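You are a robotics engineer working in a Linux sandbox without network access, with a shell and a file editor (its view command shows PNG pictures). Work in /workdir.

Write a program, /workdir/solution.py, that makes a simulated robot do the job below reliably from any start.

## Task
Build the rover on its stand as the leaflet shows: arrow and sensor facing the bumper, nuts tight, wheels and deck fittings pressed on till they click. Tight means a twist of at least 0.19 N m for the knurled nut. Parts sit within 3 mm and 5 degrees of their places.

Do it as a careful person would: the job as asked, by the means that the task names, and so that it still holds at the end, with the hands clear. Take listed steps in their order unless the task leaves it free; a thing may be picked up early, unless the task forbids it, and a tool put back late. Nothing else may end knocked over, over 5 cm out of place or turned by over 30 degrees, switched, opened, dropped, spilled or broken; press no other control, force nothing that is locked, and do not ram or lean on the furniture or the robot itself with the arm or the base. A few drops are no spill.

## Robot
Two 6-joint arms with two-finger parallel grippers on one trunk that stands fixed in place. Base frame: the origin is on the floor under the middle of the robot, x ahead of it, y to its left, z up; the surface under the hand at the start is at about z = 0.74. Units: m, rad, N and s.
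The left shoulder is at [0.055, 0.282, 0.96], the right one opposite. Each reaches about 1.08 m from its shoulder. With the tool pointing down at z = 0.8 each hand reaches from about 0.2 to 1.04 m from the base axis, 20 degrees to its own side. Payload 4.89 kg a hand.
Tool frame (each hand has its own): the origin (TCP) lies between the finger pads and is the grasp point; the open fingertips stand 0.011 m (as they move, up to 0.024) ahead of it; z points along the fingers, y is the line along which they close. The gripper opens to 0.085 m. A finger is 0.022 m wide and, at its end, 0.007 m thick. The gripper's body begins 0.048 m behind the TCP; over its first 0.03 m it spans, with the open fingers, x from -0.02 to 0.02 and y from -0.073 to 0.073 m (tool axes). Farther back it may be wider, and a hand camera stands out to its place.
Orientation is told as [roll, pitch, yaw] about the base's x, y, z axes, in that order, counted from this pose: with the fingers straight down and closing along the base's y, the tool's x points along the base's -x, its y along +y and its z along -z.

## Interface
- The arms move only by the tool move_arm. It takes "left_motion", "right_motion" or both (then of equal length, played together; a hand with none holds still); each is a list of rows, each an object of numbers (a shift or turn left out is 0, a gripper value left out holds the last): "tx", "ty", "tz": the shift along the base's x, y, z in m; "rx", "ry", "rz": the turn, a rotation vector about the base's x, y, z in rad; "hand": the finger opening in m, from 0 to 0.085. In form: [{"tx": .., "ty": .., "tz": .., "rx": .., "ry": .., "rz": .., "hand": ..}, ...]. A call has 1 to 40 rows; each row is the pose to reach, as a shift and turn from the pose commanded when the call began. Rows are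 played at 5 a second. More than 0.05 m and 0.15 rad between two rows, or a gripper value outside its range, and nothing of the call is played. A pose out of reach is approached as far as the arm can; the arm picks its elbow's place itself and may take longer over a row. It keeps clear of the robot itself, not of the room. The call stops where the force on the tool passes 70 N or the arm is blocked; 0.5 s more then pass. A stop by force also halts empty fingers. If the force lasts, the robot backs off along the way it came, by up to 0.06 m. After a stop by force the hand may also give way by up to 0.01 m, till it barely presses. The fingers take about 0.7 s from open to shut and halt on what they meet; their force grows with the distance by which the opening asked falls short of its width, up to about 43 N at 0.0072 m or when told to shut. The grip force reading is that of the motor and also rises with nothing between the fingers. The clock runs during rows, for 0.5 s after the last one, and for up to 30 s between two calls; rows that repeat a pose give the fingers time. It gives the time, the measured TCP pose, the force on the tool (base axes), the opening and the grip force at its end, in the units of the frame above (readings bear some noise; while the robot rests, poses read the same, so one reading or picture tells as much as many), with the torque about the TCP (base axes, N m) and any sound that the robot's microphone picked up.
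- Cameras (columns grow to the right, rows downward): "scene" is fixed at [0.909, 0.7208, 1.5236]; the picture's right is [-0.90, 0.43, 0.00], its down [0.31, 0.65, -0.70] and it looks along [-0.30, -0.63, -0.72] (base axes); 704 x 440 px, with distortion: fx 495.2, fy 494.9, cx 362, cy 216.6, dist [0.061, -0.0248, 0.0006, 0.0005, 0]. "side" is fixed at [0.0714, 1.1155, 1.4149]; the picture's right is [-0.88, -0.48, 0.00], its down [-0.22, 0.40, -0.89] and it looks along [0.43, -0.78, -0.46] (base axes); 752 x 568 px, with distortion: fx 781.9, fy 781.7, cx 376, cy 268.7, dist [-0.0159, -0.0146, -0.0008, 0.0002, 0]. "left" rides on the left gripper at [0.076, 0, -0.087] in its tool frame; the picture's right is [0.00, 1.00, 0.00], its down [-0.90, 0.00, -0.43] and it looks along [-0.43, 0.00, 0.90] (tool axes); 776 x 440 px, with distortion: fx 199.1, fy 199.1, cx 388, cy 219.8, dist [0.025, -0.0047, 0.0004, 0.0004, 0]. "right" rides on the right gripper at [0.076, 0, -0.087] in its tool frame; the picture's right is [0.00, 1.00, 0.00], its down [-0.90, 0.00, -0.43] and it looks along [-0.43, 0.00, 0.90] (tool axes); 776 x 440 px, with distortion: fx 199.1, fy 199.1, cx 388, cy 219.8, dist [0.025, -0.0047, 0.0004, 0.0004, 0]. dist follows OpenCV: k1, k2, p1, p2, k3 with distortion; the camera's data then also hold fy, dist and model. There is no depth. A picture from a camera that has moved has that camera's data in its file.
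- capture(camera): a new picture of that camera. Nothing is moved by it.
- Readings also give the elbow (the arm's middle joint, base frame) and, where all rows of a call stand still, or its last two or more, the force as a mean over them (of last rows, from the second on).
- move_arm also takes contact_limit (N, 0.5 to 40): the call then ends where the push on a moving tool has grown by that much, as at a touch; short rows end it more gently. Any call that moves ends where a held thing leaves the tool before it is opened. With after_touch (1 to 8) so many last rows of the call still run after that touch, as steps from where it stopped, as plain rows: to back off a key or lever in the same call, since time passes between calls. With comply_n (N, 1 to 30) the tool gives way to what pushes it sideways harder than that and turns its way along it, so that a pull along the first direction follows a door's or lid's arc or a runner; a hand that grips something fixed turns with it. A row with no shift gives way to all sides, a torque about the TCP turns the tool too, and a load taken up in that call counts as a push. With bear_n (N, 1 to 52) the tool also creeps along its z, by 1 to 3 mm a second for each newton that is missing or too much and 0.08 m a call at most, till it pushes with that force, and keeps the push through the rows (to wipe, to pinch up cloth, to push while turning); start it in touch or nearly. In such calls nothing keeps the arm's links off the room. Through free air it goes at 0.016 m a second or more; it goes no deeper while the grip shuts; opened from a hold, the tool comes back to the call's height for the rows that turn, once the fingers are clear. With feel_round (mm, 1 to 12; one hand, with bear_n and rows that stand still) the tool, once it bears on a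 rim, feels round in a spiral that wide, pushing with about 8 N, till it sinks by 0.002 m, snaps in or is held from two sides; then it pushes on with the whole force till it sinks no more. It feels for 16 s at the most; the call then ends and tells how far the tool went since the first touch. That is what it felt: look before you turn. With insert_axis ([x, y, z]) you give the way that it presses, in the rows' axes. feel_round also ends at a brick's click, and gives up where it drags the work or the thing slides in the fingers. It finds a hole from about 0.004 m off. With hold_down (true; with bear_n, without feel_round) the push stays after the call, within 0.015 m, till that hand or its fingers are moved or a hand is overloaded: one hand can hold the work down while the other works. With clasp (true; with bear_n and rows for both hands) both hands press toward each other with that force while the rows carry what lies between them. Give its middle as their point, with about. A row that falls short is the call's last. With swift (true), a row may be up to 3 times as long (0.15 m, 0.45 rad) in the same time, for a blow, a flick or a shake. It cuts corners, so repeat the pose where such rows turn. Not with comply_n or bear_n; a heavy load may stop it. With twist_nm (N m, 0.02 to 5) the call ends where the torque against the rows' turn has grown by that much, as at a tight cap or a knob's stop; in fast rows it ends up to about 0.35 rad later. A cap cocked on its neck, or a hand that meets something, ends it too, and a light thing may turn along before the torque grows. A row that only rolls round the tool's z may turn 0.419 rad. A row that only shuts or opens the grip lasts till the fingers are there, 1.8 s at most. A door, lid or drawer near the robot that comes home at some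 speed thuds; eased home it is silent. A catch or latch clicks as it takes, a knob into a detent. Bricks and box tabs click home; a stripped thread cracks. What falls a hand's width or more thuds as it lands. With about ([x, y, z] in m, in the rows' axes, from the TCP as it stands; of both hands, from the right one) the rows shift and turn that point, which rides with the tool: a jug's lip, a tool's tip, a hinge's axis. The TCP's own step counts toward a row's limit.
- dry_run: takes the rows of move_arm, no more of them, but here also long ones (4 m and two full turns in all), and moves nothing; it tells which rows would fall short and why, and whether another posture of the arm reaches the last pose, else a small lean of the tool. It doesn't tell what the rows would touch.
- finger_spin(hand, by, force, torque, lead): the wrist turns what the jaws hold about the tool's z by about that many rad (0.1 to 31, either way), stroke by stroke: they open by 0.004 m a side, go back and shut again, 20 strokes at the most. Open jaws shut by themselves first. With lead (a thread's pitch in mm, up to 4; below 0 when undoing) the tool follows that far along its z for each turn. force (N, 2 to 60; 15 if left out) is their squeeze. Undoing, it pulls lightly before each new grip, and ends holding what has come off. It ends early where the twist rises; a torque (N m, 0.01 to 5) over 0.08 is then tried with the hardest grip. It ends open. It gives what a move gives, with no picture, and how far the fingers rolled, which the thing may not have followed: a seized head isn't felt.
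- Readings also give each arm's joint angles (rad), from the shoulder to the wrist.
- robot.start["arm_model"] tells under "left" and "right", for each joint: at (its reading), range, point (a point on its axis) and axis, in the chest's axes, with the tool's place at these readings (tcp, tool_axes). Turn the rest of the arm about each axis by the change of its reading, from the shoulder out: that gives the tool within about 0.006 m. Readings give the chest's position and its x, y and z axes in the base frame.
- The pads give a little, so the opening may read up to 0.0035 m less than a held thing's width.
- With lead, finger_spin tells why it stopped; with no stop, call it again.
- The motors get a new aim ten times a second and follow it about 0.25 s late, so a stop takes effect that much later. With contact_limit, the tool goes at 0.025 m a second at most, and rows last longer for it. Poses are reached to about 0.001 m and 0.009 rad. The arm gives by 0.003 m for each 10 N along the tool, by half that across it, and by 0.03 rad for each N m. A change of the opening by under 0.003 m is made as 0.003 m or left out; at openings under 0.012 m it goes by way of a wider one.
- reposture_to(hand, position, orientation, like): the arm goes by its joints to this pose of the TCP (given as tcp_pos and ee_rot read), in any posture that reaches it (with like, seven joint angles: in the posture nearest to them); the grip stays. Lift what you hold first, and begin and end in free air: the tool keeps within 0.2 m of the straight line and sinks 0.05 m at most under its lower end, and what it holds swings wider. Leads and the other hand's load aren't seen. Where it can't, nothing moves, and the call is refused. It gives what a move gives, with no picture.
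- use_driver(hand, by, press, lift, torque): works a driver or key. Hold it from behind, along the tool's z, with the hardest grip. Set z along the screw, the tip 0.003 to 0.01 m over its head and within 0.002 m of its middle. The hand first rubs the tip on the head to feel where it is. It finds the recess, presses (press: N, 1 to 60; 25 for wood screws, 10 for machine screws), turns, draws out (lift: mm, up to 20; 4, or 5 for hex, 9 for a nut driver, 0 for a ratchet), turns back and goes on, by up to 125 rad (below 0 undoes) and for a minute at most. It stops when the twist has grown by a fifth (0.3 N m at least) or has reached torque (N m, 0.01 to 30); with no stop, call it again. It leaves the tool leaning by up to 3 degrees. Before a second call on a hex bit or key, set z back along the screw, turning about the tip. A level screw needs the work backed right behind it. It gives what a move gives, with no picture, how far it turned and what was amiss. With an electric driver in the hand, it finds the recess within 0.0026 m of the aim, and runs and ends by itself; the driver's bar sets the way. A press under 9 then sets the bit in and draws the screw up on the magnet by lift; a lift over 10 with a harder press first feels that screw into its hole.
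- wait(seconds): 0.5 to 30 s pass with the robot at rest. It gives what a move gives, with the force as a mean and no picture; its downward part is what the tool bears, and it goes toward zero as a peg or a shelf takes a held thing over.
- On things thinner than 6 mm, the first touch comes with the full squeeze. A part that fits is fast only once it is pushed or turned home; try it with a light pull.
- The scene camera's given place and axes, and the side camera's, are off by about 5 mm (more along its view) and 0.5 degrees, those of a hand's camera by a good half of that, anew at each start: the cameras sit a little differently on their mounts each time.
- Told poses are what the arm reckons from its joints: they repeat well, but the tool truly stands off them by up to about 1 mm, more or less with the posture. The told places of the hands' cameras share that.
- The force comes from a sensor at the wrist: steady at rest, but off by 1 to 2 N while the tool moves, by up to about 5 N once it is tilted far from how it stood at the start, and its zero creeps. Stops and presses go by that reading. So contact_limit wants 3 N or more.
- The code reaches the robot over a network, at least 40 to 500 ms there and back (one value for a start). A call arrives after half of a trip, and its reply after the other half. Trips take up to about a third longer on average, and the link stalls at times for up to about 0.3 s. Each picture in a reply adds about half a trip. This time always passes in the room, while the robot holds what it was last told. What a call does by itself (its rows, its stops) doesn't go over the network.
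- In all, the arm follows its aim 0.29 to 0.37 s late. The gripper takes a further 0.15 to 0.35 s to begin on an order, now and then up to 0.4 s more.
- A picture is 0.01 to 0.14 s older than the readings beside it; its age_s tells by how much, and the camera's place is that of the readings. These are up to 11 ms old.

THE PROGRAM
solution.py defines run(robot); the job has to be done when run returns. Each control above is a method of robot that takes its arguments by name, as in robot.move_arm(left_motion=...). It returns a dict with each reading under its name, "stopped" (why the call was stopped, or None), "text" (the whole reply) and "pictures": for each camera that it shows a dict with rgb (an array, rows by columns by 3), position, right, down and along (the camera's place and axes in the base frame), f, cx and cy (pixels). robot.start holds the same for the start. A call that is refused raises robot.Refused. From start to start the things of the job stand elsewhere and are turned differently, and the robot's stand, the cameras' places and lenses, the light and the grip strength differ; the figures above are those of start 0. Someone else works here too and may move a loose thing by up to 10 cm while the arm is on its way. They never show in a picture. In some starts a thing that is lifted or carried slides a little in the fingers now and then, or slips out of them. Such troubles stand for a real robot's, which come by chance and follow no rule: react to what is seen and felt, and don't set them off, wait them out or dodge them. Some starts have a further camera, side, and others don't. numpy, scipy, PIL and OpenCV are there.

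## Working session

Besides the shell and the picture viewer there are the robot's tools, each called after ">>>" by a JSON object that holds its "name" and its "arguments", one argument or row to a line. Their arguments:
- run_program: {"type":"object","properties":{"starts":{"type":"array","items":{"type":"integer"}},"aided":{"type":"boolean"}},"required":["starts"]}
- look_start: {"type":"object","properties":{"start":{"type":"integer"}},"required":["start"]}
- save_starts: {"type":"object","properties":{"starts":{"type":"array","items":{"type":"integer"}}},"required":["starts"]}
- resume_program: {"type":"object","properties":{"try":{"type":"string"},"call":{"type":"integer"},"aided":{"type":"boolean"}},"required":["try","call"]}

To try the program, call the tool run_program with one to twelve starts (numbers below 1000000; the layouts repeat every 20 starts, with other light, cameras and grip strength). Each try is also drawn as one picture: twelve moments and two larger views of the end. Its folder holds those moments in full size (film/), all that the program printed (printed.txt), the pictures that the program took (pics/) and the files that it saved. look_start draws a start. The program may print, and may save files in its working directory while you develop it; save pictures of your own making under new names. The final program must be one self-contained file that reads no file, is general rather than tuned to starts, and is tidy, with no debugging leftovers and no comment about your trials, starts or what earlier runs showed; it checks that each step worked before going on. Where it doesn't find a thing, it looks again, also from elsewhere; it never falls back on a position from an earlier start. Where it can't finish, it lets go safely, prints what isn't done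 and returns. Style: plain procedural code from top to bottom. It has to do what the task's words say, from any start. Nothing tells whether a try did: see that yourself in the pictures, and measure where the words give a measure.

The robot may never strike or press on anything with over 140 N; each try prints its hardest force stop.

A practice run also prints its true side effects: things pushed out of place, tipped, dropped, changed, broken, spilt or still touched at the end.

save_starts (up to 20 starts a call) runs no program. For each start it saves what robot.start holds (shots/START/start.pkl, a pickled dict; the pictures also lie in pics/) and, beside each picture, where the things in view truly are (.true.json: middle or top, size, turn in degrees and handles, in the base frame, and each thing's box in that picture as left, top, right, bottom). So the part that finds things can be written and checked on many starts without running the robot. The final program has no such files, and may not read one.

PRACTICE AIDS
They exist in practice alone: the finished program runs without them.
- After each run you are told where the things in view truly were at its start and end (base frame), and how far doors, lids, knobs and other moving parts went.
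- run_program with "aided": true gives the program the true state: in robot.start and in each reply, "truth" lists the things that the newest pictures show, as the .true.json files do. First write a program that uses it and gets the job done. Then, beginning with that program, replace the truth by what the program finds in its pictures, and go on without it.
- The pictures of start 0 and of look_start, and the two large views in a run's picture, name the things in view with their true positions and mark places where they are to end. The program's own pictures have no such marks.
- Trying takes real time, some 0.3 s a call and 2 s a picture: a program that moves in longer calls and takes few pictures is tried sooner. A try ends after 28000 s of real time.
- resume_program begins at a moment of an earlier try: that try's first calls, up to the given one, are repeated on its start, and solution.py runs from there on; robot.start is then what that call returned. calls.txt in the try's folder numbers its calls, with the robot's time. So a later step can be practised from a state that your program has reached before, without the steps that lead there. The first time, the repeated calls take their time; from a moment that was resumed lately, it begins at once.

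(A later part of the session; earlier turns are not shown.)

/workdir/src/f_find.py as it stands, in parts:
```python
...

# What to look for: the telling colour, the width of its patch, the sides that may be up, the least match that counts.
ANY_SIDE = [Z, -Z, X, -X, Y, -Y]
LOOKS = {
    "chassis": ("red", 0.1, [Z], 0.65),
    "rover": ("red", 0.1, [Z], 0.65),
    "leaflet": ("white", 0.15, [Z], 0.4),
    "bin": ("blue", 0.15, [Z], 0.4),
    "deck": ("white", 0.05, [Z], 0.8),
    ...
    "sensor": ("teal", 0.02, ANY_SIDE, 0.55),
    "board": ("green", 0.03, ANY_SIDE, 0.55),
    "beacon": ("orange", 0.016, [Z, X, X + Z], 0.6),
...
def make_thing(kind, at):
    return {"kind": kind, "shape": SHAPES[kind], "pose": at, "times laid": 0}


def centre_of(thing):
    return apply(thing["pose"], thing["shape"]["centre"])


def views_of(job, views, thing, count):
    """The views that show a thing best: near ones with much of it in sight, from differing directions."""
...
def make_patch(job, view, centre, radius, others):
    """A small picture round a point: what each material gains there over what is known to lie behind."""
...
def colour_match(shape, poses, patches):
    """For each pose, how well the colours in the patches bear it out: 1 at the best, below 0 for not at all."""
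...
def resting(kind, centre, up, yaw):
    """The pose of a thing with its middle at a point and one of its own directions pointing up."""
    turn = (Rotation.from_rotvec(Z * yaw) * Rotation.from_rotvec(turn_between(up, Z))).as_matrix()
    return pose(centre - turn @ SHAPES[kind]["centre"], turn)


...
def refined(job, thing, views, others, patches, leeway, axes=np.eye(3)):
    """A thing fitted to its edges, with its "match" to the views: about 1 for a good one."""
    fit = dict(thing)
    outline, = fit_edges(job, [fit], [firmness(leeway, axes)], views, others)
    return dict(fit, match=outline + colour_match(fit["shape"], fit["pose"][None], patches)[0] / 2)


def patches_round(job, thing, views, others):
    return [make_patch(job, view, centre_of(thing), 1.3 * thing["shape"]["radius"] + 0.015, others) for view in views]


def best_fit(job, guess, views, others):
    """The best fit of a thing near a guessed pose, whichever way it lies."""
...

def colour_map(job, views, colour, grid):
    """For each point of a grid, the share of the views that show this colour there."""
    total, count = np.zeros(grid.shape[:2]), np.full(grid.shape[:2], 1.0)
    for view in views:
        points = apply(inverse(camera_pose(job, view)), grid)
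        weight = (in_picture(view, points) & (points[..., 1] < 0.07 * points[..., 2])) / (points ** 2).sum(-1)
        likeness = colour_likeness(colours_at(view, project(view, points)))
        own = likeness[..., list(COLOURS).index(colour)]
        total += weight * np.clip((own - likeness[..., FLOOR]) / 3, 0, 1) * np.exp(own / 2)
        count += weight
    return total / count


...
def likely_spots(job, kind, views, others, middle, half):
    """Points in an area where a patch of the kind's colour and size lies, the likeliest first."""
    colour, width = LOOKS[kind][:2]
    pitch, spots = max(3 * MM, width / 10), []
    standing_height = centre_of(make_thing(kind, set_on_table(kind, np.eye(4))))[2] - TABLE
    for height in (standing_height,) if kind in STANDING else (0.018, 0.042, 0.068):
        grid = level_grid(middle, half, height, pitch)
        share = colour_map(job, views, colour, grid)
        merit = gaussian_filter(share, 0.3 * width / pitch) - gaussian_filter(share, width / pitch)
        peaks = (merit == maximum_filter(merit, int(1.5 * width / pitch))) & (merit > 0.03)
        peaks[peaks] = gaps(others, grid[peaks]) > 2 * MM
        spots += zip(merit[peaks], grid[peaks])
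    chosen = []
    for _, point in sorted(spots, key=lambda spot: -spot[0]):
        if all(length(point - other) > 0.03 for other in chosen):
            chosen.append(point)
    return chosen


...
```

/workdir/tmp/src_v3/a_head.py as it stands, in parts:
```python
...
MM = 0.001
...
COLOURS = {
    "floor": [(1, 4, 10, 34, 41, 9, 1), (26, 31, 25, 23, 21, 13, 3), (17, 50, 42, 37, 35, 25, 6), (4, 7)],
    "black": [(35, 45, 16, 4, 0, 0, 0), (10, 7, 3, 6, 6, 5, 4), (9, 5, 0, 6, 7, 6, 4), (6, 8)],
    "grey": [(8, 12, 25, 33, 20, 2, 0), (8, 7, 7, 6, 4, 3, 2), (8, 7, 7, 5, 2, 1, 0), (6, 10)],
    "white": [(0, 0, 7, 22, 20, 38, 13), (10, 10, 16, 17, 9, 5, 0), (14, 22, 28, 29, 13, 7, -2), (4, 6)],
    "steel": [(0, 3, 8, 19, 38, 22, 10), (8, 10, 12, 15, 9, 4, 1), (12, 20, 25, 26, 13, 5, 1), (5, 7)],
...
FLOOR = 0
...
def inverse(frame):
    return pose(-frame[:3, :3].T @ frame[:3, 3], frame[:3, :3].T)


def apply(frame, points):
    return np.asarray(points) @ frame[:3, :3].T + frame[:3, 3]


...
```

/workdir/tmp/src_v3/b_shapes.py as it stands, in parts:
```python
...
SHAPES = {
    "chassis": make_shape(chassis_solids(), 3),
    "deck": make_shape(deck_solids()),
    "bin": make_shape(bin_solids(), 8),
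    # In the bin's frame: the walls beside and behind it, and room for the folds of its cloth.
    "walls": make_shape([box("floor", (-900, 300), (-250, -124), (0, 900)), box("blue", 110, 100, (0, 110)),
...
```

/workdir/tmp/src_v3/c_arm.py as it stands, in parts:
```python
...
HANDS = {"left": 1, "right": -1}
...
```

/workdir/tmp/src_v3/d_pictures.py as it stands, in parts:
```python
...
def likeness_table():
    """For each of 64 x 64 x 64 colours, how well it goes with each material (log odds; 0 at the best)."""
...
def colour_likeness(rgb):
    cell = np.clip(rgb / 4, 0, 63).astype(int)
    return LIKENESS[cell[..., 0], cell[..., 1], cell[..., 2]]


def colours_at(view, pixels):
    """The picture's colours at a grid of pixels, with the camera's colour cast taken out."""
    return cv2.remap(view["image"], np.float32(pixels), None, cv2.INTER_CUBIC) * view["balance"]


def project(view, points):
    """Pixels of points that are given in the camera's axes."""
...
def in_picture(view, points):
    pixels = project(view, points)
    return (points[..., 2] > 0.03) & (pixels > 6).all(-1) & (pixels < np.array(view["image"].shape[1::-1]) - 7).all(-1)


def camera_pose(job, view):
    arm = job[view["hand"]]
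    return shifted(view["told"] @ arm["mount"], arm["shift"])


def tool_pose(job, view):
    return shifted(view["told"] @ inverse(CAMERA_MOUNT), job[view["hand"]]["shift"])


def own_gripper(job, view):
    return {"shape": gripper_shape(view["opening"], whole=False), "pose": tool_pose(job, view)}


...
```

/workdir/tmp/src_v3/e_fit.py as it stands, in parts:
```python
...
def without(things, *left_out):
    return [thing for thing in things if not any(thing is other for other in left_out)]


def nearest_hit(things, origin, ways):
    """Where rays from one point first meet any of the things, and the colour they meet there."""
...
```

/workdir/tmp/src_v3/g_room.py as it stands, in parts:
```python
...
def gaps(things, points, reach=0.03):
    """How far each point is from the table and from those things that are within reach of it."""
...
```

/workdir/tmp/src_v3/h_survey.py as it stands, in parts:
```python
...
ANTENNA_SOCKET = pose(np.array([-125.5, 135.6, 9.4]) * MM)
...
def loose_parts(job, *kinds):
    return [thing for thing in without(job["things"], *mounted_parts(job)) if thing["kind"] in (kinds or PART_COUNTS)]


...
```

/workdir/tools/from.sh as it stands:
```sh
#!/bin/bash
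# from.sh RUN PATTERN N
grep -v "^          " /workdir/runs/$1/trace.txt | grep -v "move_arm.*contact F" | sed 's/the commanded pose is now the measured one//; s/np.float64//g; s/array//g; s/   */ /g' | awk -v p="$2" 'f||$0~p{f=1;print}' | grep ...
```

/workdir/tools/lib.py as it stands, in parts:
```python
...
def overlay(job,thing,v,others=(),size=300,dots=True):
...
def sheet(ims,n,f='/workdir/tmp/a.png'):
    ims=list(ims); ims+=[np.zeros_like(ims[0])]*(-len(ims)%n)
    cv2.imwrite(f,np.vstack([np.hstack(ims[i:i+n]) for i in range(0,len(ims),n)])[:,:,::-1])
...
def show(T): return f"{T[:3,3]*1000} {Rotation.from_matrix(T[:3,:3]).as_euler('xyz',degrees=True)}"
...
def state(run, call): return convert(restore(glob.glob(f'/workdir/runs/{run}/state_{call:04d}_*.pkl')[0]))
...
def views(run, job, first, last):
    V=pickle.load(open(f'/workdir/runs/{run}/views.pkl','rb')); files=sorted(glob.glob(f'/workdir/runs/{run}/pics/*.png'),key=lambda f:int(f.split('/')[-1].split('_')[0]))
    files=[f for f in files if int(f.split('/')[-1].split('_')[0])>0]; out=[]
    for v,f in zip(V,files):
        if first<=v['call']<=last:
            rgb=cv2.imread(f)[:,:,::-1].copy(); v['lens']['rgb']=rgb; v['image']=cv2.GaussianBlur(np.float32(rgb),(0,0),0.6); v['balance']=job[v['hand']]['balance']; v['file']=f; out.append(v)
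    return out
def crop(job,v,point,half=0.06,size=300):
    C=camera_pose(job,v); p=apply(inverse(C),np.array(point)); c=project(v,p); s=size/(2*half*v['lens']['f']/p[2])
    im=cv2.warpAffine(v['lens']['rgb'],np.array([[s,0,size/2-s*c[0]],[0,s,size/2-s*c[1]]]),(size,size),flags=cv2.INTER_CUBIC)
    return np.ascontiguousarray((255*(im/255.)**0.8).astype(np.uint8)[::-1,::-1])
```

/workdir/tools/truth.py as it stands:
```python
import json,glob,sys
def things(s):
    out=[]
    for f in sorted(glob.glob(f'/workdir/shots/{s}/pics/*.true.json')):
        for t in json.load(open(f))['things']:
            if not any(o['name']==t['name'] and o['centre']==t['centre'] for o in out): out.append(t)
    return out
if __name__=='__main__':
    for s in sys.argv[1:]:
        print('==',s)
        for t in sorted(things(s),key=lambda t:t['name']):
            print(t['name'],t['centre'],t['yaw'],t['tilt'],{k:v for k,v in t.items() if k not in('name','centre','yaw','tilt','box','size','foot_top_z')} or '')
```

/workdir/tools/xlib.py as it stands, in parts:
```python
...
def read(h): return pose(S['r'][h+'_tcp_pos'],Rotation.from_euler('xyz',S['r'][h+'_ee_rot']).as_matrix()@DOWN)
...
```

View /workdir/tmp/a.png

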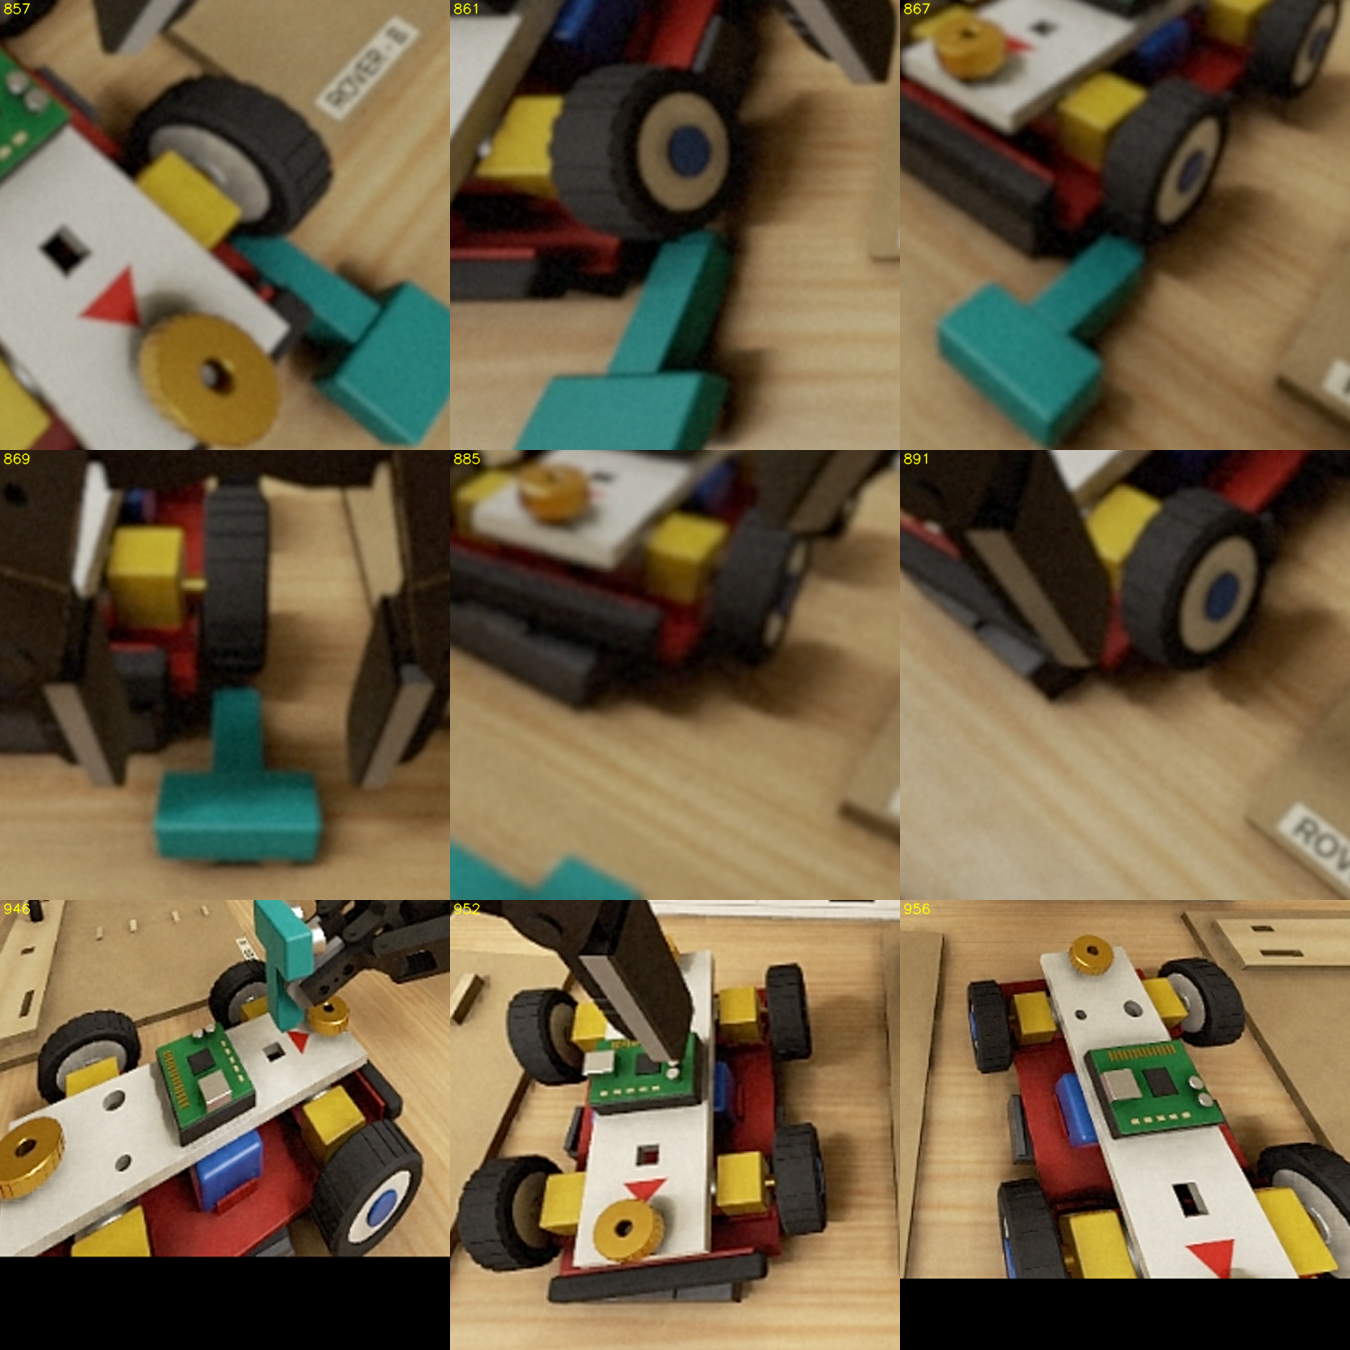

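```bash
cd /workdir && cp -r src tmp/src_v4 && python3 - <<'E'
import re
def sub(f, a, b, n=1):
    s=open(f).read(); assert s.count(a)>=1, (f,a); open(f,'w').write(s.replace(a,b) if n==0 else s.replace(a,b,n))
f='src/f_find.py'
sub(f,'# What to look for: the telling colour, the width of its patch, the sides that may be up, the least match that counts.',
      '# What to look for: the telling colours, the width of their patch, the sides that may be up, the least match that counts.')
sub(f,'"board": ("green", 0.03','"board": ("green black", 0.03')
sub(f,'''def colour_map(job, views, colour, grid):
    """For each point of a grid, the share of the views that show this colour there."""
    total, count = np.zeros(grid.shape[:2]), np.full(grid.shape[:2], 1.0)
    for view in views:
        points = apply(inverse(camera_pose(job, view)), grid)
        weight = (in_picture(view, points) & (points[..., 1] < 0.07 * points[..., 2])) / (points ** 2).sum(-1)
        likeness = colour_likeness(colours_at(view, project(view, points)))
        own = likeness[..., list(COLOURS).index(colour)]
        total += weight * np.clip((own - likeness[..., FLOOR]) / 3, 0, 1) * np.exp(own / 2)
        count += weight
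    return total / count
''','''def colour_map(job, views, others, colours, grid):
    """For each point of a grid, the share of the views that show one of the colours there, other than on a known thing."""
    total, count = np.zeros(grid.shape[:2]), np.full(grid.shape[:2], 1.0)
    colours = [list(COLOURS).index(colour) for colour in colours.split()]
    for view in views:
        camera = camera_pose(job, view)
        points = apply(inverse(camera), grid)
        weight = (in_picture(view, points) & (points[..., 1] < 0.07 * points[..., 2])) / (points ** 2).sum(-1)
        likeness = colour_likeness(colours_at(view, project(view, points)))
        own = likeness[..., colours].max(-1)
        shown = weight * np.clip((own - likeness[..., FLOOR]) / 3, 0, 1) * np.exp(own / 2)
        marked = shown > 0.1 * weight
        shown[marked] *= ~np.isin(nearest_hit(others, camera[:3, 3], grid[marked] - camera[:3, 3])[1], colours)
        total += shown
        count += weight
    return total / count
''')
sub(f,'''    colour, width = LOOKS[kind][:2]''','''    colours, width = LOOKS[kind][:2]''')
sub(f,'''        share = colour_map(job, views, colour, grid)''','''        share = colour_map(job, views, others, colours, grid)''')
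sub(f,'''        peaks[peaks] = gaps(others, grid[peaks]) > 2 * MM
''','''        peaks[peaks] = gaps(others, grid[peaks]) > -4 * MM
''')
E
cat > tmp/tfind.py <<'E'
exec(open('/workdir/tools/lib.py').read())
for run,st,a,b,kind,tr in (('020_start211',732,725,732,'board',(0.689,-0.064,0.753)),('020_start213',800,795,800,'board',(0.97,-0.275,0.753)),('020_start205',814,807,814,'antenna',None)):
    job=state(run,st); V=views(run,job,a,b); print(run,[v['call'] for v in V])
    mid=np.mean([tool_pose(job,v)[:3,3] for v in V],0)
    if tr is None:
        tr=apply(loose_parts(job,'right tray')[0]['pose']@ANTENNA_SOCKET,SHAPES['antenna']['centre'])
    t=time.time(); sp=likely_spots(job,kind,V,job['things'],np.array(tr)+(0.03,0.05,0),(0.2,0.25)); print(time.time()-t,'truth',np.array(tr)*1000); print(np.array(sp[:10])*1000)
    for s in sp[:8]:
        fit=best_fit(job,make_thing(kind,resting(kind,s,Z,0)),V,job['things']); print('  ',s*1000,round(fit['match'],2),centre_of(fit)*1000,show(fit['pose']))
E
export OMP_NUM_THREADS=1 OPENBLAS_NUM_THREADS=1; python3 tmp/tfind.py; W=200 tools/from.sh 020_start205 "DROP antenna" 14;  W=200 tools/from.sh 020_start209 "== front nut" 70 | grep -E "DROP|search|find|==|slip|plan"
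```

```text
020_start211 [726, 728, 730, 732]
0.11867904663085938 truth [689. -64. 753.]
[[ 678.  -54.  758.]
 [ 687.  -96.  808.]
 [ 681.  -36.  808.]
 [ 669.    6.  782.]
 [ 918.   30.  808.]
 [ 720.    9.  782.]
 [ 906. -246.  758.]
 [ 762.  -21.  758.]
 [ 918.   63.  808.]
 [ 918. -111.  808.]]
   [678. -54. 758.] 0.88 [688.11 -63.96 753.05] [688.1  -63.93 758.86] [-176.5     0.28  107.82]
   [687. -96. 808.] 0.38 [683.27 -62.93 772.37] [685.19 -66.52 776.51] [-132.12    0.34   27.81]
   [681. -36. 808.] 0.51 [686.98 -58.77 766.29] [689.35 -60.5  771.31] [-157.27   23.91    4.57]
   [669.   6. 782.] 0 [669.   6. 782.] [669.     5.65 776.2 ] [0. 0. 0.]
   [918.  30. 808.] 0 [918.  30. 808.] [918.    29.65 802.2 ] [0. 0. 0.]
   [720.   9. 782.] 0 [720.   9. 782.] [720.     8.65 776.2 ] [0. 0. 0.]
   [ 906. -246.  758.] 0 [ 906. -246.  758.] [ 906.   -246.35  752.2 ] [0. 0. 0.]
   [762. -21. 758.] 0 [762. -21. 758.] [762.   -21.35 752.2 ] [0. 0. 0.]
020_start213 [796, 798, 800]
0.05811619758605957 truth [ 970. -275.  753.]
[[ 968. -274.  758.]
 [ 956. -289.  808.]
 [1034. -391.  808.]
 [1061. -403.  758.]
 [1067.  -82.  782.]
 [1085.  -52.  758.]
 [1049. -112.  808.]
 [1091. -391.  808.]
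 [1118. -397.  782.]
 [ 842. -409.  808.]]
   [ 968. -274.  758.] 1.12 [ 969.78 -276.08  753.52] [ 969.71 -275.95  759.33] [-177.99    0.47   46.65]
   [ 956. -289.  808.] 0.41 [ 965.97 -277.53  764.3 ] [ 960.95 -280.38  764.99] [128.29  78.05 153.85]
   [1034. -391.  808.] 0.48 [1037.17 -399.58  826.52] [1034.93 -395.17  829.57] [125.18  -3.73  24.6 ]
   [1061. -403.  758.] 0.19 [1060.89 -401.6   796.52] [1060.24 -395.85  797.07] [103.97  59.01  15.46]
   [1067.  -82.  782.] 0.1 [1077.31  -80.83  782.05] [1074.94  -79.79  787.25] [163.82  18.   107.18]
   [1085.  -52.  758.] 0 [1085.  -52.  758.] [1085.    -52.35  752.2 ] [0. 0. 0.]
   [1049. -112.  808.] 0 [1049. -112.  808.] [1049.   -112.35  802.2 ] [0. 0. 0.]
   [1091. -391.  808.] 0.43 [1046.17 -397.22  821.65] [1044.49 -391.79  822.89] [106.41  17.55  21.11]
020_start205 [808, 810, 812, 814]
0.0838615894317627 truth [ 838.07 -289.96  793.75]
[[ 719.07  -54.96  808.  ]
 [ 686.07  -54.96  808.  ]
 [ 680.07  -36.96  782.  ]
 [ 677.07  -18.96  758.  ]
 [ 731.07  -15.96  808.  ]
 [ 734.07    8.04  782.  ]
 [ 836.07 -291.96  782.  ]
 [ 719.07  -36.96  782.  ]
 [ 677.07  -18.96  808.  ]
 [ 722.07  -18.96  758.  ]]
   [719.07 -54.96 808.  ] 0 [719.07 -54.96 808.  ] [719.07 -54.96 772.35] [0. 0. 0.]
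   [686.07 -54.96 808.  ] 0.3 [690.8  -53.36 802.88] [655.29 -54.32 799.85] [ 74.89 -71.03 105.89]
   [680.07 -36.96 782.  ] 0 [680.07 -36.96 782.  ] [680.07 -36.96 746.35] [0. 0. 0.]
   [677.07 -18.96 758.  ] 0.2 [695.13 -12.45 744.48] [730.58 -14.44 747.78] [-120.37  -79.44  116.73]
   [731.07 -15.96 808.  ] 0.24 [740.22  -9.7  793.3 ] [759.57 -37.15 805.26] [-109.79    7.55   32.49]
   [734.07   8.04 782.  ] 0 [734.07   8.04 782.  ] [734.07   8.04 746.35] [0. 0. 0.]
   [ 836.07 -291.96  782.  ] 0 [ 836.07 -291.96  782.  ] [ 836.07 -291.96  746.35] [0. 0. 0.]
   [719.07 -36.96 782.  ] 0.25 [695.96 -30.38 774.83] [717.65 -46.76 797.9 ] [ 144.04  -36.9  -166.68]
[801|1907] DROP antenna [ 137.5 -330.3 65.6]
[806|1914] search antenna [ 823.2 -294.4 867.6]
[814|1923] find antenna []
[814|1923] pick False w 0.0847
[814|1923] == antenna real 3764s
[814|1923] search antenna [ 755.2 -259.9 775.5]
[822|1933] find antenna []
[822|1933] search antenna [755.2 340.1 775.5]
[831|1946] find antenna [((0.61), ([954.9, 147.8, 758.7]))]
[837|1957] refit antenna False 0.27 [984.8 165.9 751.7][ 25.9 -77.5 4.7] moved [0. 0. 0.]
[837|1957] search antenna [695.2 30.1 775.5]
[846|1971] find antenna []
[846|1971] search antenna [695.2 50.1 775.5]
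[855|1986] find antenna []
[334|580] == front nut real 1257s
[341|591] plan right nut seat least 0.8 cost 0.48 w 25 pick spin 61 lean 15 room [3.2] place spin 5 lean 0 room [6.5] grip [ 0. 0. 22.4] 1.1s
[351|608] DROP nut [ -79.2 -260.8 65.3]
[356|615] search nut [ 668.1 -330.3 891.9]
[364|623] find nut [((1.25), ([ 642.2, -284.4, 747.7]))]
[370|630] == front nut real 1344s
[376|637] plan right nut REST least 0.8 cost 3.23 w 25 pick spin -146 lean 58 room [2.2] place spin -45 lean 30 room [4.3] grip [-5.6 -0. 21.2] 13.1s
[391|682] == front nut real 1443s
[397|689] plan right nut REST least -0.4 cost 1.52 w 25 pick spin -46 lean 58 room [3.4] place spin -0 lean 30 room [3.6] grip [-1.1 0. 23.5] 7.3s
[411|724] == front nut real 1520s
[417|732] plan right nut seat least -0.4 cost 0.24 w 25 pick spin 7 lean 2 room [3.8] place spin 35 lean 0 room [4.5] grip [ 0. 0. 20.4] 0.5s
[436|759] search nut [671.3 -60. 898. ]
[444|765] find nut []
[444|765] == front nut real 1597s
[451|775] plan right nut REST least 0.8 cost 0.57 w 25 pick spin 93 lean 1 room [2.5] place spin -0 lean 0 room [6.5] grip [-2.5 -0. 20.4] 7.1s
[466|809] == front nut real 1683s
[472|815] plan right nut seat least -0.4 cost 0.30 w 25 pick spin 10 lean 0 room [3.3] place spin -22 lean 0 room [4.5] grip [-0. -0. 20.4] 1.0s
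[483|831] search nut [ 566. -128.9 854.3]
[491|838] find nut [((1.25), ([ 547.4, -167.3, 746.9])), ((1.22), ([672.2, -60.4, 813.5]))]
[497|845] == front nut real 1749s
[503|853] plan right nut REST least 0.8 cost 3.23 w 25 pick spin -58 lean 59 room [1.9] place spin -45 lean 30 room [4.3] grip [-5.6 -0. 21.2] 12.0s
[505|870] == front nut real 1794s
[511|877] plan right nut REST least 0.8 cost 3.14 w 25 pick spin 129 lean 58 room [2.6] place spin -45 lean 30 room [4.3] grip [-5.6 -0. 21.2] 11.0s
[526|919] == front nut real 1884s
[532|926] plan right nut REST least -0.4 cost 1.67 w 25 pick spin -45 lean 60 room [4.3] place spin -0 lean 30 room [3.6] grip [-3.6 0. 25. ] 7.3s
[547|960] == front nut real 1958s
[553|967] plan right nut seat least -0.4 cost 0.28 w 25 pick spin -53 lean 2 room [3.9] place spin 38 lean 0 room [4.5] grip [ 0. 0. 20.4] 0.5s
```

```bash
cd /workdir && python3 - <<'E'
def sub(f, a, b, n=1):
    s=open(f).read(); assert s.count(a)>=1, (f,a); open(f,'w').write(s.replace(a,b) if n==0 else s.replace(a,b,n))
f='src/f_find.py'
sub(f,'''        own = likeness[..., colours].max(-1)
        shown = weight * np.clip((own - likeness[..., FLOOR]) / 3, 0, 1) * np.exp(own / 2)
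        marked = shown > 0.1 * weight
        shown[marked] *= ~np.isin(nearest_hit(others, camera[:3, 3], grid[marked] - camera[:3, 3])[1], colours)
        total += shown
''','''        own = likeness[..., colours].max(-1)
        marked = (weight > 0) & (own > likeness[..., FLOOR]) & (own > -5)
        depth, known = nearest_hit(others, camera[:3, 3], grid[marked] - camera[:3, 3])
        gain = own[marked] - np.maximum(likeness[marked, known], likeness[marked, FLOOR])
        total[marked] += weight[marked] * np.clip(gain / 3, 0, 1) * np.exp(own[marked] / 2) * (depth > 0.97)
''')
E
cat >> tmp/tfind.py <<'E'
tray=loose_parts(job,'right tray')[0]; g=dict(make_thing('antenna',tray['pose']@ANTENNA_SOCKET),match=0)
P=patches_round(job,g,V,job['things']); print(colour_match(g['shape'],g['pose'][None],P))
fit=best_fit(job,g,V,job['things']); print(fit['match'],show(fit['pose']),show(g['pose']))
sheet([overlay(job,fit,v) for v in V]+[crop(job,v,centre_of(g)) for v in V],4)
E
export OMP_NUM_THREADS=1 OPENBLAS_NUM_THREADS=1; python3 tmp/tfind.py
```

```text
020_start211 [726, 728, 730, 732]
0.10663485527038574 truth [689. -64. 753.]
[[ 678.  -54.  758.]
 [ 687.  -96.  808.]
 [ 681.  -36.  808.]
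 [ 669.    6.  782.]
 [ 723.    9.  782.]
 [ 906. -243.  758.]
 [ 918.   30.  808.]
 [ 918.   63.  808.]
 [ 789.    9.  758.]
 [ 621.    9.  782.]]
   [678. -54. 758.] 0.88 [688.11 -63.96 753.05] [688.1  -63.93 758.86] [-176.5     0.28  107.82]
   [687. -96. 808.] 0.38 [683.27 -62.93 772.37] [685.19 -66.52 776.51] [-132.12    0.34   27.81]
   [681. -36. 808.] 0.51 [686.98 -58.77 766.29] [689.35 -60.5  771.31] [-157.27   23.91    4.57]
   [669.   6. 782.] 0 [669.   6. 782.] [669.     5.65 776.2 ] [0. 0. 0.]
   [723.   9. 782.] 0 [723.   9. 782.] [723.     8.65 776.2 ] [0. 0. 0.]
   [ 906. -243.  758.] 0 [ 906. -243.  758.] [ 906.   -243.35  752.2 ] [0. 0. 0.]
   [918.  30. 808.] 0 [918.  30. 808.] [918.    29.65 802.2 ] [0. 0. 0.]
   [918.  63. 808.] 0 [918.  63. 808.] [918.    62.65 802.2 ] [0. 0. 0.]
020_start213 [796, 798, 800]
0.06766152381896973 truth [ 970. -275.  753.]
[[ 968. -274.  758.]
 [ 956. -289.  808.]
 [1037. -397.  808.]
 [1091.  -79.  782.]
 [1109.  -52.  758.]
 [1052. -400.  782.]
 [1067. -112.  808.]
 [ 869. -409.  808.]
 [1007.   -4.  758.]
 [ 998.  -34.  782.]]
   [ 968. -274.  758.] 1.12 [ 969.78 -276.08  753.52] [ 969.71 -275.95  759.33] [-177.99    0.47   46.65]
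   [ 956. -289.  808.] 0.41 [ 965.97 -277.53  764.3 ] [ 960.95 -280.38  764.99] [128.29  78.05 153.85]
   [1037. -397.  808.] 0.42 [1037.18 -401.88  829.62] [1035.61 -397.1   832.53] [123.49  -0.92  17.6 ]
   [1091.  -79.  782.] 0.11 [1083.59  -75.97  772.29] [1081.46  -72.96  776.78] [172.52  38.06 108.04]
   [1109.  -52.  758.] 0.14 [1116.37  -53.2   758.09] [1114.6   -51.41  763.33] [162.04  14.4   76.98]
   [1052. -400.  782.] 0.29 [1047.79 -400.79  811.45] [1047.22 -395.18  812.86] [-100.67   -6.09 -172.67]
   [1067. -112.  808.] 0 [1067. -112.  808.] [1067.   -112.35  802.2 ] [0. 0. 0.]
   [ 869. -409.  808.] 0.31 [ 852.01 -409.14  817.46] [ 853.25 -409.27  823.14] [-165.27    5.01   60.36]
020_start205 [808, 810, 812, 814]
0.09028077125549316 truth [ 838.07 -289.96  793.75]
[[ 719.07  -54.96  808.  ]
 [ 686.07  -54.96  808.  ]
 [ 680.07  -36.96  782.  ]
 [ 677.07  -18.96  758.  ]
 [ 719.07   -9.96  808.  ]
 [ 734.07    8.04  782.  ]
 [ 836.07 -291.96  782.  ]
 [ 719.07  -36.96  782.  ]
 [ 677.07  -18.96  808.  ]
 [ 863.07 -453.96  782.  ]]
   [719.07 -54.96 808.  ] 0 [719.07 -54.96 808.  ] [719.07 -54.96 772.35] [0. 0. 0.]
   [686.07 -54.96 808.  ] 0.3 [690.8  -53.36 802.88] [655.29 -54.32 799.85] [ 74.89 -71.03 105.89]
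   [680.07 -36.96 782.  ] 0 [680.07 -36.96 782.  ] [680.07 -36.96 746.35] [0. 0. 0.]
   [677.07 -18.96 758.  ] 0.2 [695.13 -12.45 744.48] [730.58 -14.44 747.78] [-120.37  -79.44  116.73]
   [719.07  -9.96 808.  ] 0.3 [722.91 -11.77 802.57] [725.91 -41.17 822.51] [ 163.96   54.4  -103.66]
   [734.07   8.04 782.  ] 0 [734.07   8.04 782.  ] [734.07   8.04 746.35] [0. 0. 0.]
   [ 836.07 -291.96  782.  ] 0 [ 836.07 -291.96  782.  ] [ 836.07 -291.96  746.35] [0. 0. 0.]
   [719.07 -36.96 782.  ] 0.25 [695.96 -30.38 774.83] [717.65 -46.76 797.9 ] [ 144.04  -36.9  -166.68]
[-0.06]
0.89610865255297 [ 837.46 -290.44  758.16] [  0.14  -0.04 165.13] [ 838.07 -289.96  758.1 ] [   0.      0.   -179.84]
```

View /workdir/tmp/a.png

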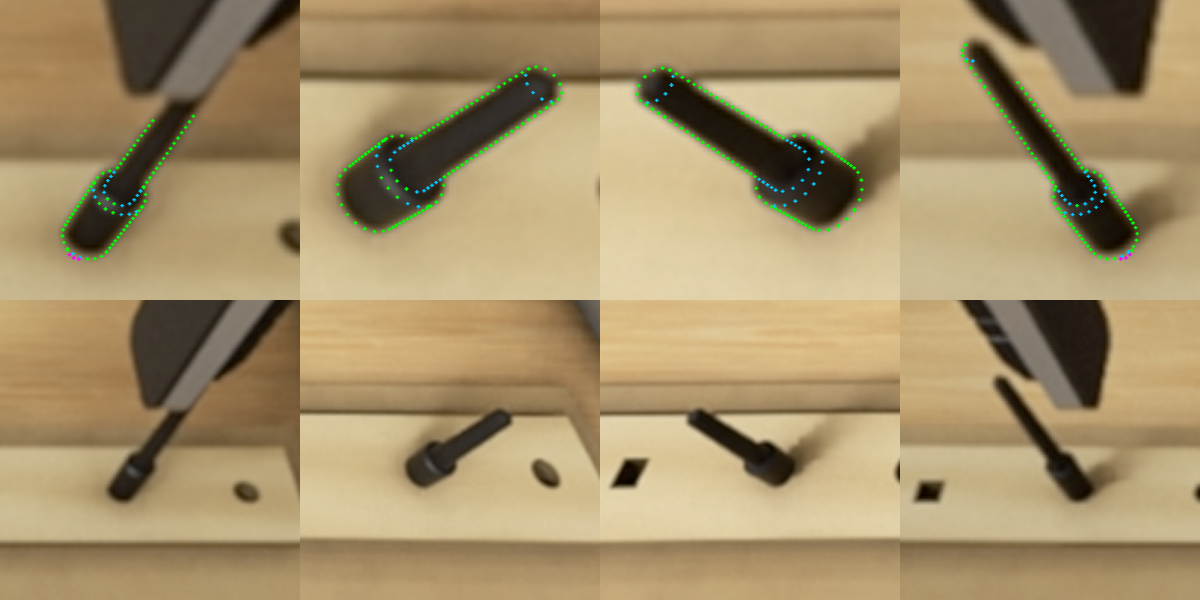

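```bash
cd /workdir && cat > tmp/t205.py <<'E'
exec(open('/workdir/tools/lib.py').read())
run='020_start205'; job=state(run,814); V=views(run,job,807,814)
tray=loose_parts(job,'right tray')[0]; g=dict(make_thing('antenna',tray['pose']@ANTENNA_SOCKET),match=0)
fit=best_fit(job,g,V,job['things'])
print([t['kind'] for t in job['things']], job['right']['balance'])
for v in V:
    P=patches_round(job,fit,[v],job['things']); print(v['call'],colour_match(g['shape'],np.array([g['pose'],fit['pose']]),P),P[0]['size'])
    pts=apply(fit['pose'],np.c_[np.zeros((6,2)),np.linspace(0.01,0.07,6)])
    c=colours_at(v,project(v,apply(inverse(camera_pose(job,v)),pts))[None])[0]; L=colour_likeness(c)
    print(np.c_[c,L[:,:3]].round(1))
E
export OMP_NUM_THREADS=1 OPENBLAS_NUM_THREADS=1; python3 tmp/t205.py
```

```text
['chassis', 'leaflet', 'bin', 'walls', 'left tray', 'right tray', 'beacon', 'motor', 'motor', 'motor', 'motor', 'battery', 'deck', 'nut', 'nut', 'wheel', 'wheel', 'wheel', 'wheel', 'board', 'sensor'] [0.9  0.83 0.78]
808 [-0.03 -0.01] 96
[[21.5 15.9 10.5 -3.5  0.  -1.5]
 [20.5 16.9 13.5 -7.2  0.  -1.3]
 [24.2 18.2 12.3 -4.9  0.  -1.4]
 [25.  18.5 12.2 -4.9  0.  -1.4]
 [21.1 13.6  6.8  0.  -1.5 -2.4]
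 [94.6 79.7 65.3 -2.7 -2.6 -0.7]]
810 [0.19 0.19] 96
[[46.7 40.2 33.5 -6.5 -1.3  0. ]
 [24.3 19.8 15.  -4.9  0.  -1.4]
 [30.3 24.4 18.1 -5.8 -0.4 -0.4]
 [31.4 25.3 20.5 -7.2  0.  -0.7]
 [30.6 25.4 21.1 -7.2  0.  -0.7]
 [31.1 25.9 20.9 -7.2  0.  -0.7]]
812 [-0.05 -0.01] 96
[[21.  14.2  7.   0.  -1.5 -2.4]
 [10.3  6.5  4.5 -6.   0.  -1.8]
 [15.4 10.1  5.2 -5.7  0.  -1.5]
 [15.3 10.6  5.1 -5.7  0.  -1.5]
 [14.   9.2  4.1 -5.7  0.  -1.5]
 [13.7  9.3  4.9 -5.7  0.  -1.5]]
814 [-0.25 -0.22] 96
[[13.9  9.3  3.5 -1.9  0.  -0.6]
 [ 9.8  7.1  4.7 -6.   0.  -1.8]
 [13.4  7.8  2.3  0.  -1.7 -3.3]
 [14.7  9.1  3.4 -1.9  0.  -0.6]
 [14.8  8.6  2.2 -1.9  0.  -0.6]
 [18.  10.6  3.7  0.  -3.  -3.8]]
```

```bash
cd /workdir && cat > tmp/tcol.py <<'E'
exec(open('/workdir/tools/lib.py').read())
import os
out=[]
for d in sorted(glob.glob('/workdir/runs/019_*')+glob.glob('/workdir/runs/020_*')):
    run=os.path.basename(d); f=sorted(glob.glob(d+'/state_*'))[0]; c=int(os.path.basename(f).split('_')[1])
    job=state(run,c); V=views(run,job,0,c)
    for kind in ('antenna','wheel','board'):
        for t in loose_parts(job,kind):
            for v in views_of(job,V,t,4):
                P=make_patch(job,v,centre_of(t),1.3*t['shape']['radius']+0.015,without(job['things'],t))
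                out.append((run,kind,t['pose'],v,job))
    job['V']=V
pickle.dump([(r,k,p,{**v,'image':None,'lens':{a:b for a,b in v['lens'].items() if a!='rgb'}},{h:{a:j[h][a] for a in ('mount','shift','balance')} for h in HANDS}) for r,k,p,v,j in out],open('/workdir/tmp/colcases.pkl','wb'))
# pixels
A=[];F=[]
for run,kind,p,v,job in out:
    if kind!='antenna': continue
    cam=camera_pose(job,v); g=np.stack(np.meshgrid(np.linspace(-.06,.06,120),np.linspace(-.06,.06,120)),-1).reshape(-1,2)
    c=apply(p,SHAPES[kind]['centre']); pts=c+g@cam[:3,:2].T; rays=pts-cam[:3,3]
    me=make_thing(kind,p); dm=nearest_hit([me],cam[:3,3],rays)[0]; do,ko=nearest_hit(job['things']+[own_gripper(job,v)],cam[:3,3],rays)
    col=colours_at(v,project(v,rays@cam[:3,:3])[None])[0]; ok=in_picture(v,rays@cam[:3,:3])
    m=cv2.erode(np.uint8((np.isfinite(dm)&(dm<=do+1e-6)&ok).reshape(120,120)),np.ones((3,3)))>0
    fl=cv2.erode(np.uint8(((ko==FLOOR)&ok).reshape(120,120)),np.ones((7,7)))>0
    A.append(col[m.ravel()]); F.append(col[fl.ravel()][::10])
pickle.dump((A,F),open('/workdir/tmp/colpix.pkl','wb'))
for name,S in (('antenna',A),('floor',F)):
    S=np.log(np.clip(np.vstack(S),0,255)+16); b=S.mean(1); r=100*(S[:,0]-S[:,1]); y=100*(S[:,1]-S[:,2])
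    for lo,hi in ((2.7,3.15),(3.15,3.3),(3.3,3.45),(3.45,3.6),(3.6,3.8),(3.8,4.0),(4,4.3),(4.3,4.7),(4.7,6)):
        m=(b>lo)&(b<=hi)
        if m.any(): print(name,lo,hi,f"{100*m.mean():.2f}%",np.percentile(r[m],(10,50,90)).round(),np.percentile(y[m],(10,50,90)).round())
E
export OMP_NUM_THREADS=1 OPENBLAS_NUM_THREADS=1; time python3 tmp/tcol.py
```

```text
bash:  6000 Killed                     python3 tmp/tcol.py

real	2m19.960s
user	0m17.448s
sys	1m4.873s
```

```bash
cd /workdir && free -m; df -h /workdir | tail -1; cat > tmp/tcol.py <<'E'
exec(open('/workdir/tools/lib.py').read())
import os
A=[];F=[]
for d in sorted(glob.glob('/workdir/runs/019_*')+glob.glob('/workdir/runs/020_*')):
    run=os.path.basename(d); f=sorted(glob.glob(d+'/state_*'))[0]; c=int(os.path.basename(f).split('_')[1])
    job=state(run,c); V=views(run,job,0,c); kind='antenna'
    for t in loose_parts(job,kind):
      for v in views_of(job,V,t,4):
        p=t['pose']
        cam=camera_pose(job,v); g=np.stack(np.meshgrid(np.linspace(-.06,.06,120),np.linspace(-.06,.06,120)),-1).reshape(-1,2)
        c=apply(p,SHAPES[kind]['centre']); pts=c+g@cam[:3,:2].T; rays=pts-cam[:3,3]
        me=make_thing(kind,p); dm=nearest_hit([me],cam[:3,3],rays)[0]; do,ko=nearest_hit(job['things']+[own_gripper(job,v)],cam[:3,3],rays)
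        col=colours_at(v,project(v,rays@cam[:3,:3])[None])[0]; ok=in_picture(v,rays@cam[:3,:3])
        m=cv2.erode(np.uint8((np.isfinite(dm)&(dm<=do+1e-6)&ok).reshape(120,120)),np.ones((3,3)))>0
        fl=cv2.erode(np.uint8(((ko==FLOOR)&ok).reshape(120,120)),np.ones((7,7)))>0
        A.append(col[m.ravel()]); F.append(col[fl.ravel()][::10])
    del V
pickle.dump((A,F),open('/workdir/tmp/colpix.pkl','wb'))
for name,S in (('antenna',A),('floor',F)):
    S=np.log(np.clip(np.vstack(S),0,255)+16); b=S.mean(1); r=100*(S[:,0]-S[:,1]); y=100*(S[:,1]-S[:,2])
    for lo,hi in ((2.7,3.15),(3.15,3.3),(3.3,3.45),(3.45,3.6),(3.6,3.8),(3.8,4.0),(4,4.3),(4.3,4.7),(4.7,6)):
        m=(b>lo)&(b<=hi)
        if m.any(): print(name,lo,hi,f"{100*m.mean():.2f}%",np.percentile(r[m],(10,50,90)).round(),np.percentile(y[m],(10,50,90)).round())
E
export OMP_NUM_THREADS=1 OPENBLAS_NUM_THREADS=1; time python3 tmp/tcol.py
```

```text
               total        used        free      shared  buff/cache   available
Mem:            3984         243        3838          13          53        3741
Swap:              0           0           0
/dev/vda        252G  6.4G   75G   8% /
antenna 2.7 3.15 29.21% [ 6. 14. 25.] [ 4. 12. 25.]
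antenna 3.15 3.3 25.31% [ 8. 15. 25.] [ 7. 17. 33.]
antenna 3.3 3.45 20.39% [ 6. 14. 26.] [ 5. 15. 36.]
antenna 3.45 3.6 12.73% [ 5. 15. 26.] [ 3. 14. 38.]
antenna 3.6 3.8 8.34% [ 6. 13. 27.] [ 3. 13. 41.]
antenna 3.8 4.0 2.68% [ 5. 15. 27.] [ 2. 20. 42.]
antenna 4 4.3 1.15% [ 4. 17. 27.] [ 1. 28. 42.]
antenna 4.3 4.7 0.18% [ 5. 15. 25.] [ 2. 26. 42.]
antenna 4.7 6 0.00% [12. 12. 13.] [22. 23. 24.]
floor 2.7 3.15 0.03% [22. 28. 37.] [10. 22. 32.]
floor 3.15 3.3 0.06% [23. 29. 36.] [29. 36. 44.]
floor 3.3 3.45 0.07% [25. 31. 37.] [30. 43. 56.]
floor 3.45 3.6 0.15% [22. 27. 34.] [34. 44. 57.]
floor 3.6 3.8 0.45% [20. 26. 32.] [33. 44. 54.]
floor 3.8 4.0 1.23% [21. 26. 32.] [35. 44. 52.]
floor 4 4.3 7.91% [21. 25. 31.] [35. 41. 47.]
floor 4.3 4.7 35.25% [20. 24. 32.] [34. 39. 46.]
floor 4.7 6 54.85% [16. 22. 27.] [30. 37. 43.]
real	0m20.114s
user	0m18.549s
sys	0m0.989s
```

```bash
cd /workdir && cat > tmp/tcol2.py <<'E'
exec(open('/workdir/tools/lib.py').read())
import os
OLD=LIKENESS.copy()
COLOURS["floor"][0]=(0,1,10,34,41,9,1)
COLOURS["black"]=[(35, 45, 16, 4, 0, 0, 0), (13, 12, 7, 6, 6, 5, 4), (12, 12, 6, 6, 7, 6, 4), (7, 11)]
NEW=likeness_table()
res={}
for d in sorted(glob.glob('/workdir/runs/019_*')+glob.glob('/workdir/runs/020_*')):
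    run=os.path.basename(d); f=sorted(glob.glob(d+'/state_*'))[0]; c=int(os.path.basename(f).split('_')[1])
    job=state(run,c); V=views(run,job,0,c); row=[]
    for kind in ('antenna','wheel','board','chassis','motor'):
        for t in [t for t in job['things'] if t['kind']==kind][:2]:
            vs=views_of(job,V,t,4); o=without(job['things'],t); r=[]
            for LIKENESS in (OLD,NEW):
                P=patches_round(job,t,vs,o); fit=refined(job,t,vs,o,P,[0.002]*3+[0.1]*3); r+=[colour_match(t['shape'],t['pose'][None],P)[0],fit['match']]
            res.setdefault(kind,[]).append(r)
    del V
for k,r in res.items(): print(k,'min',np.min(r,0),'10%',np.percentile(r,10,axis=0),'median',np.median(r,0))
E
export OMP_NUM_THREADS=1 OPENBLAS_NUM_THREADS=1; time python3 tmp/tcol2.py
```

```text
antenna min [-0.11  0.74  0.16  0.9 ] 10% [-0.02  0.79  0.25  0.95] median [0.19 0.94 0.42 1.04]
wheel min [0.44 1.03 0.53 1.07] 10% [0.61 1.1  0.67 1.13] median [0.77 1.16 0.82 1.19]
board min [0.58 0.85 0.65 0.86] 10% [0.61 0.93 0.67 0.97] median [0.74 1.07 0.79 1.1 ]
chassis min [0.89 1.16 0.9  1.17] 10% [0.9  1.19 0.91 1.2 ] median [0.92 1.22 0.93 1.23]
motor min [0.55 0.95 0.57 0.98] 10% [0.67 1.03 0.7  1.05] median [0.75 1.08 0.77 1.1 ]
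real	1m19.332s
user	1m18.739s
sys	0m0.579s
```

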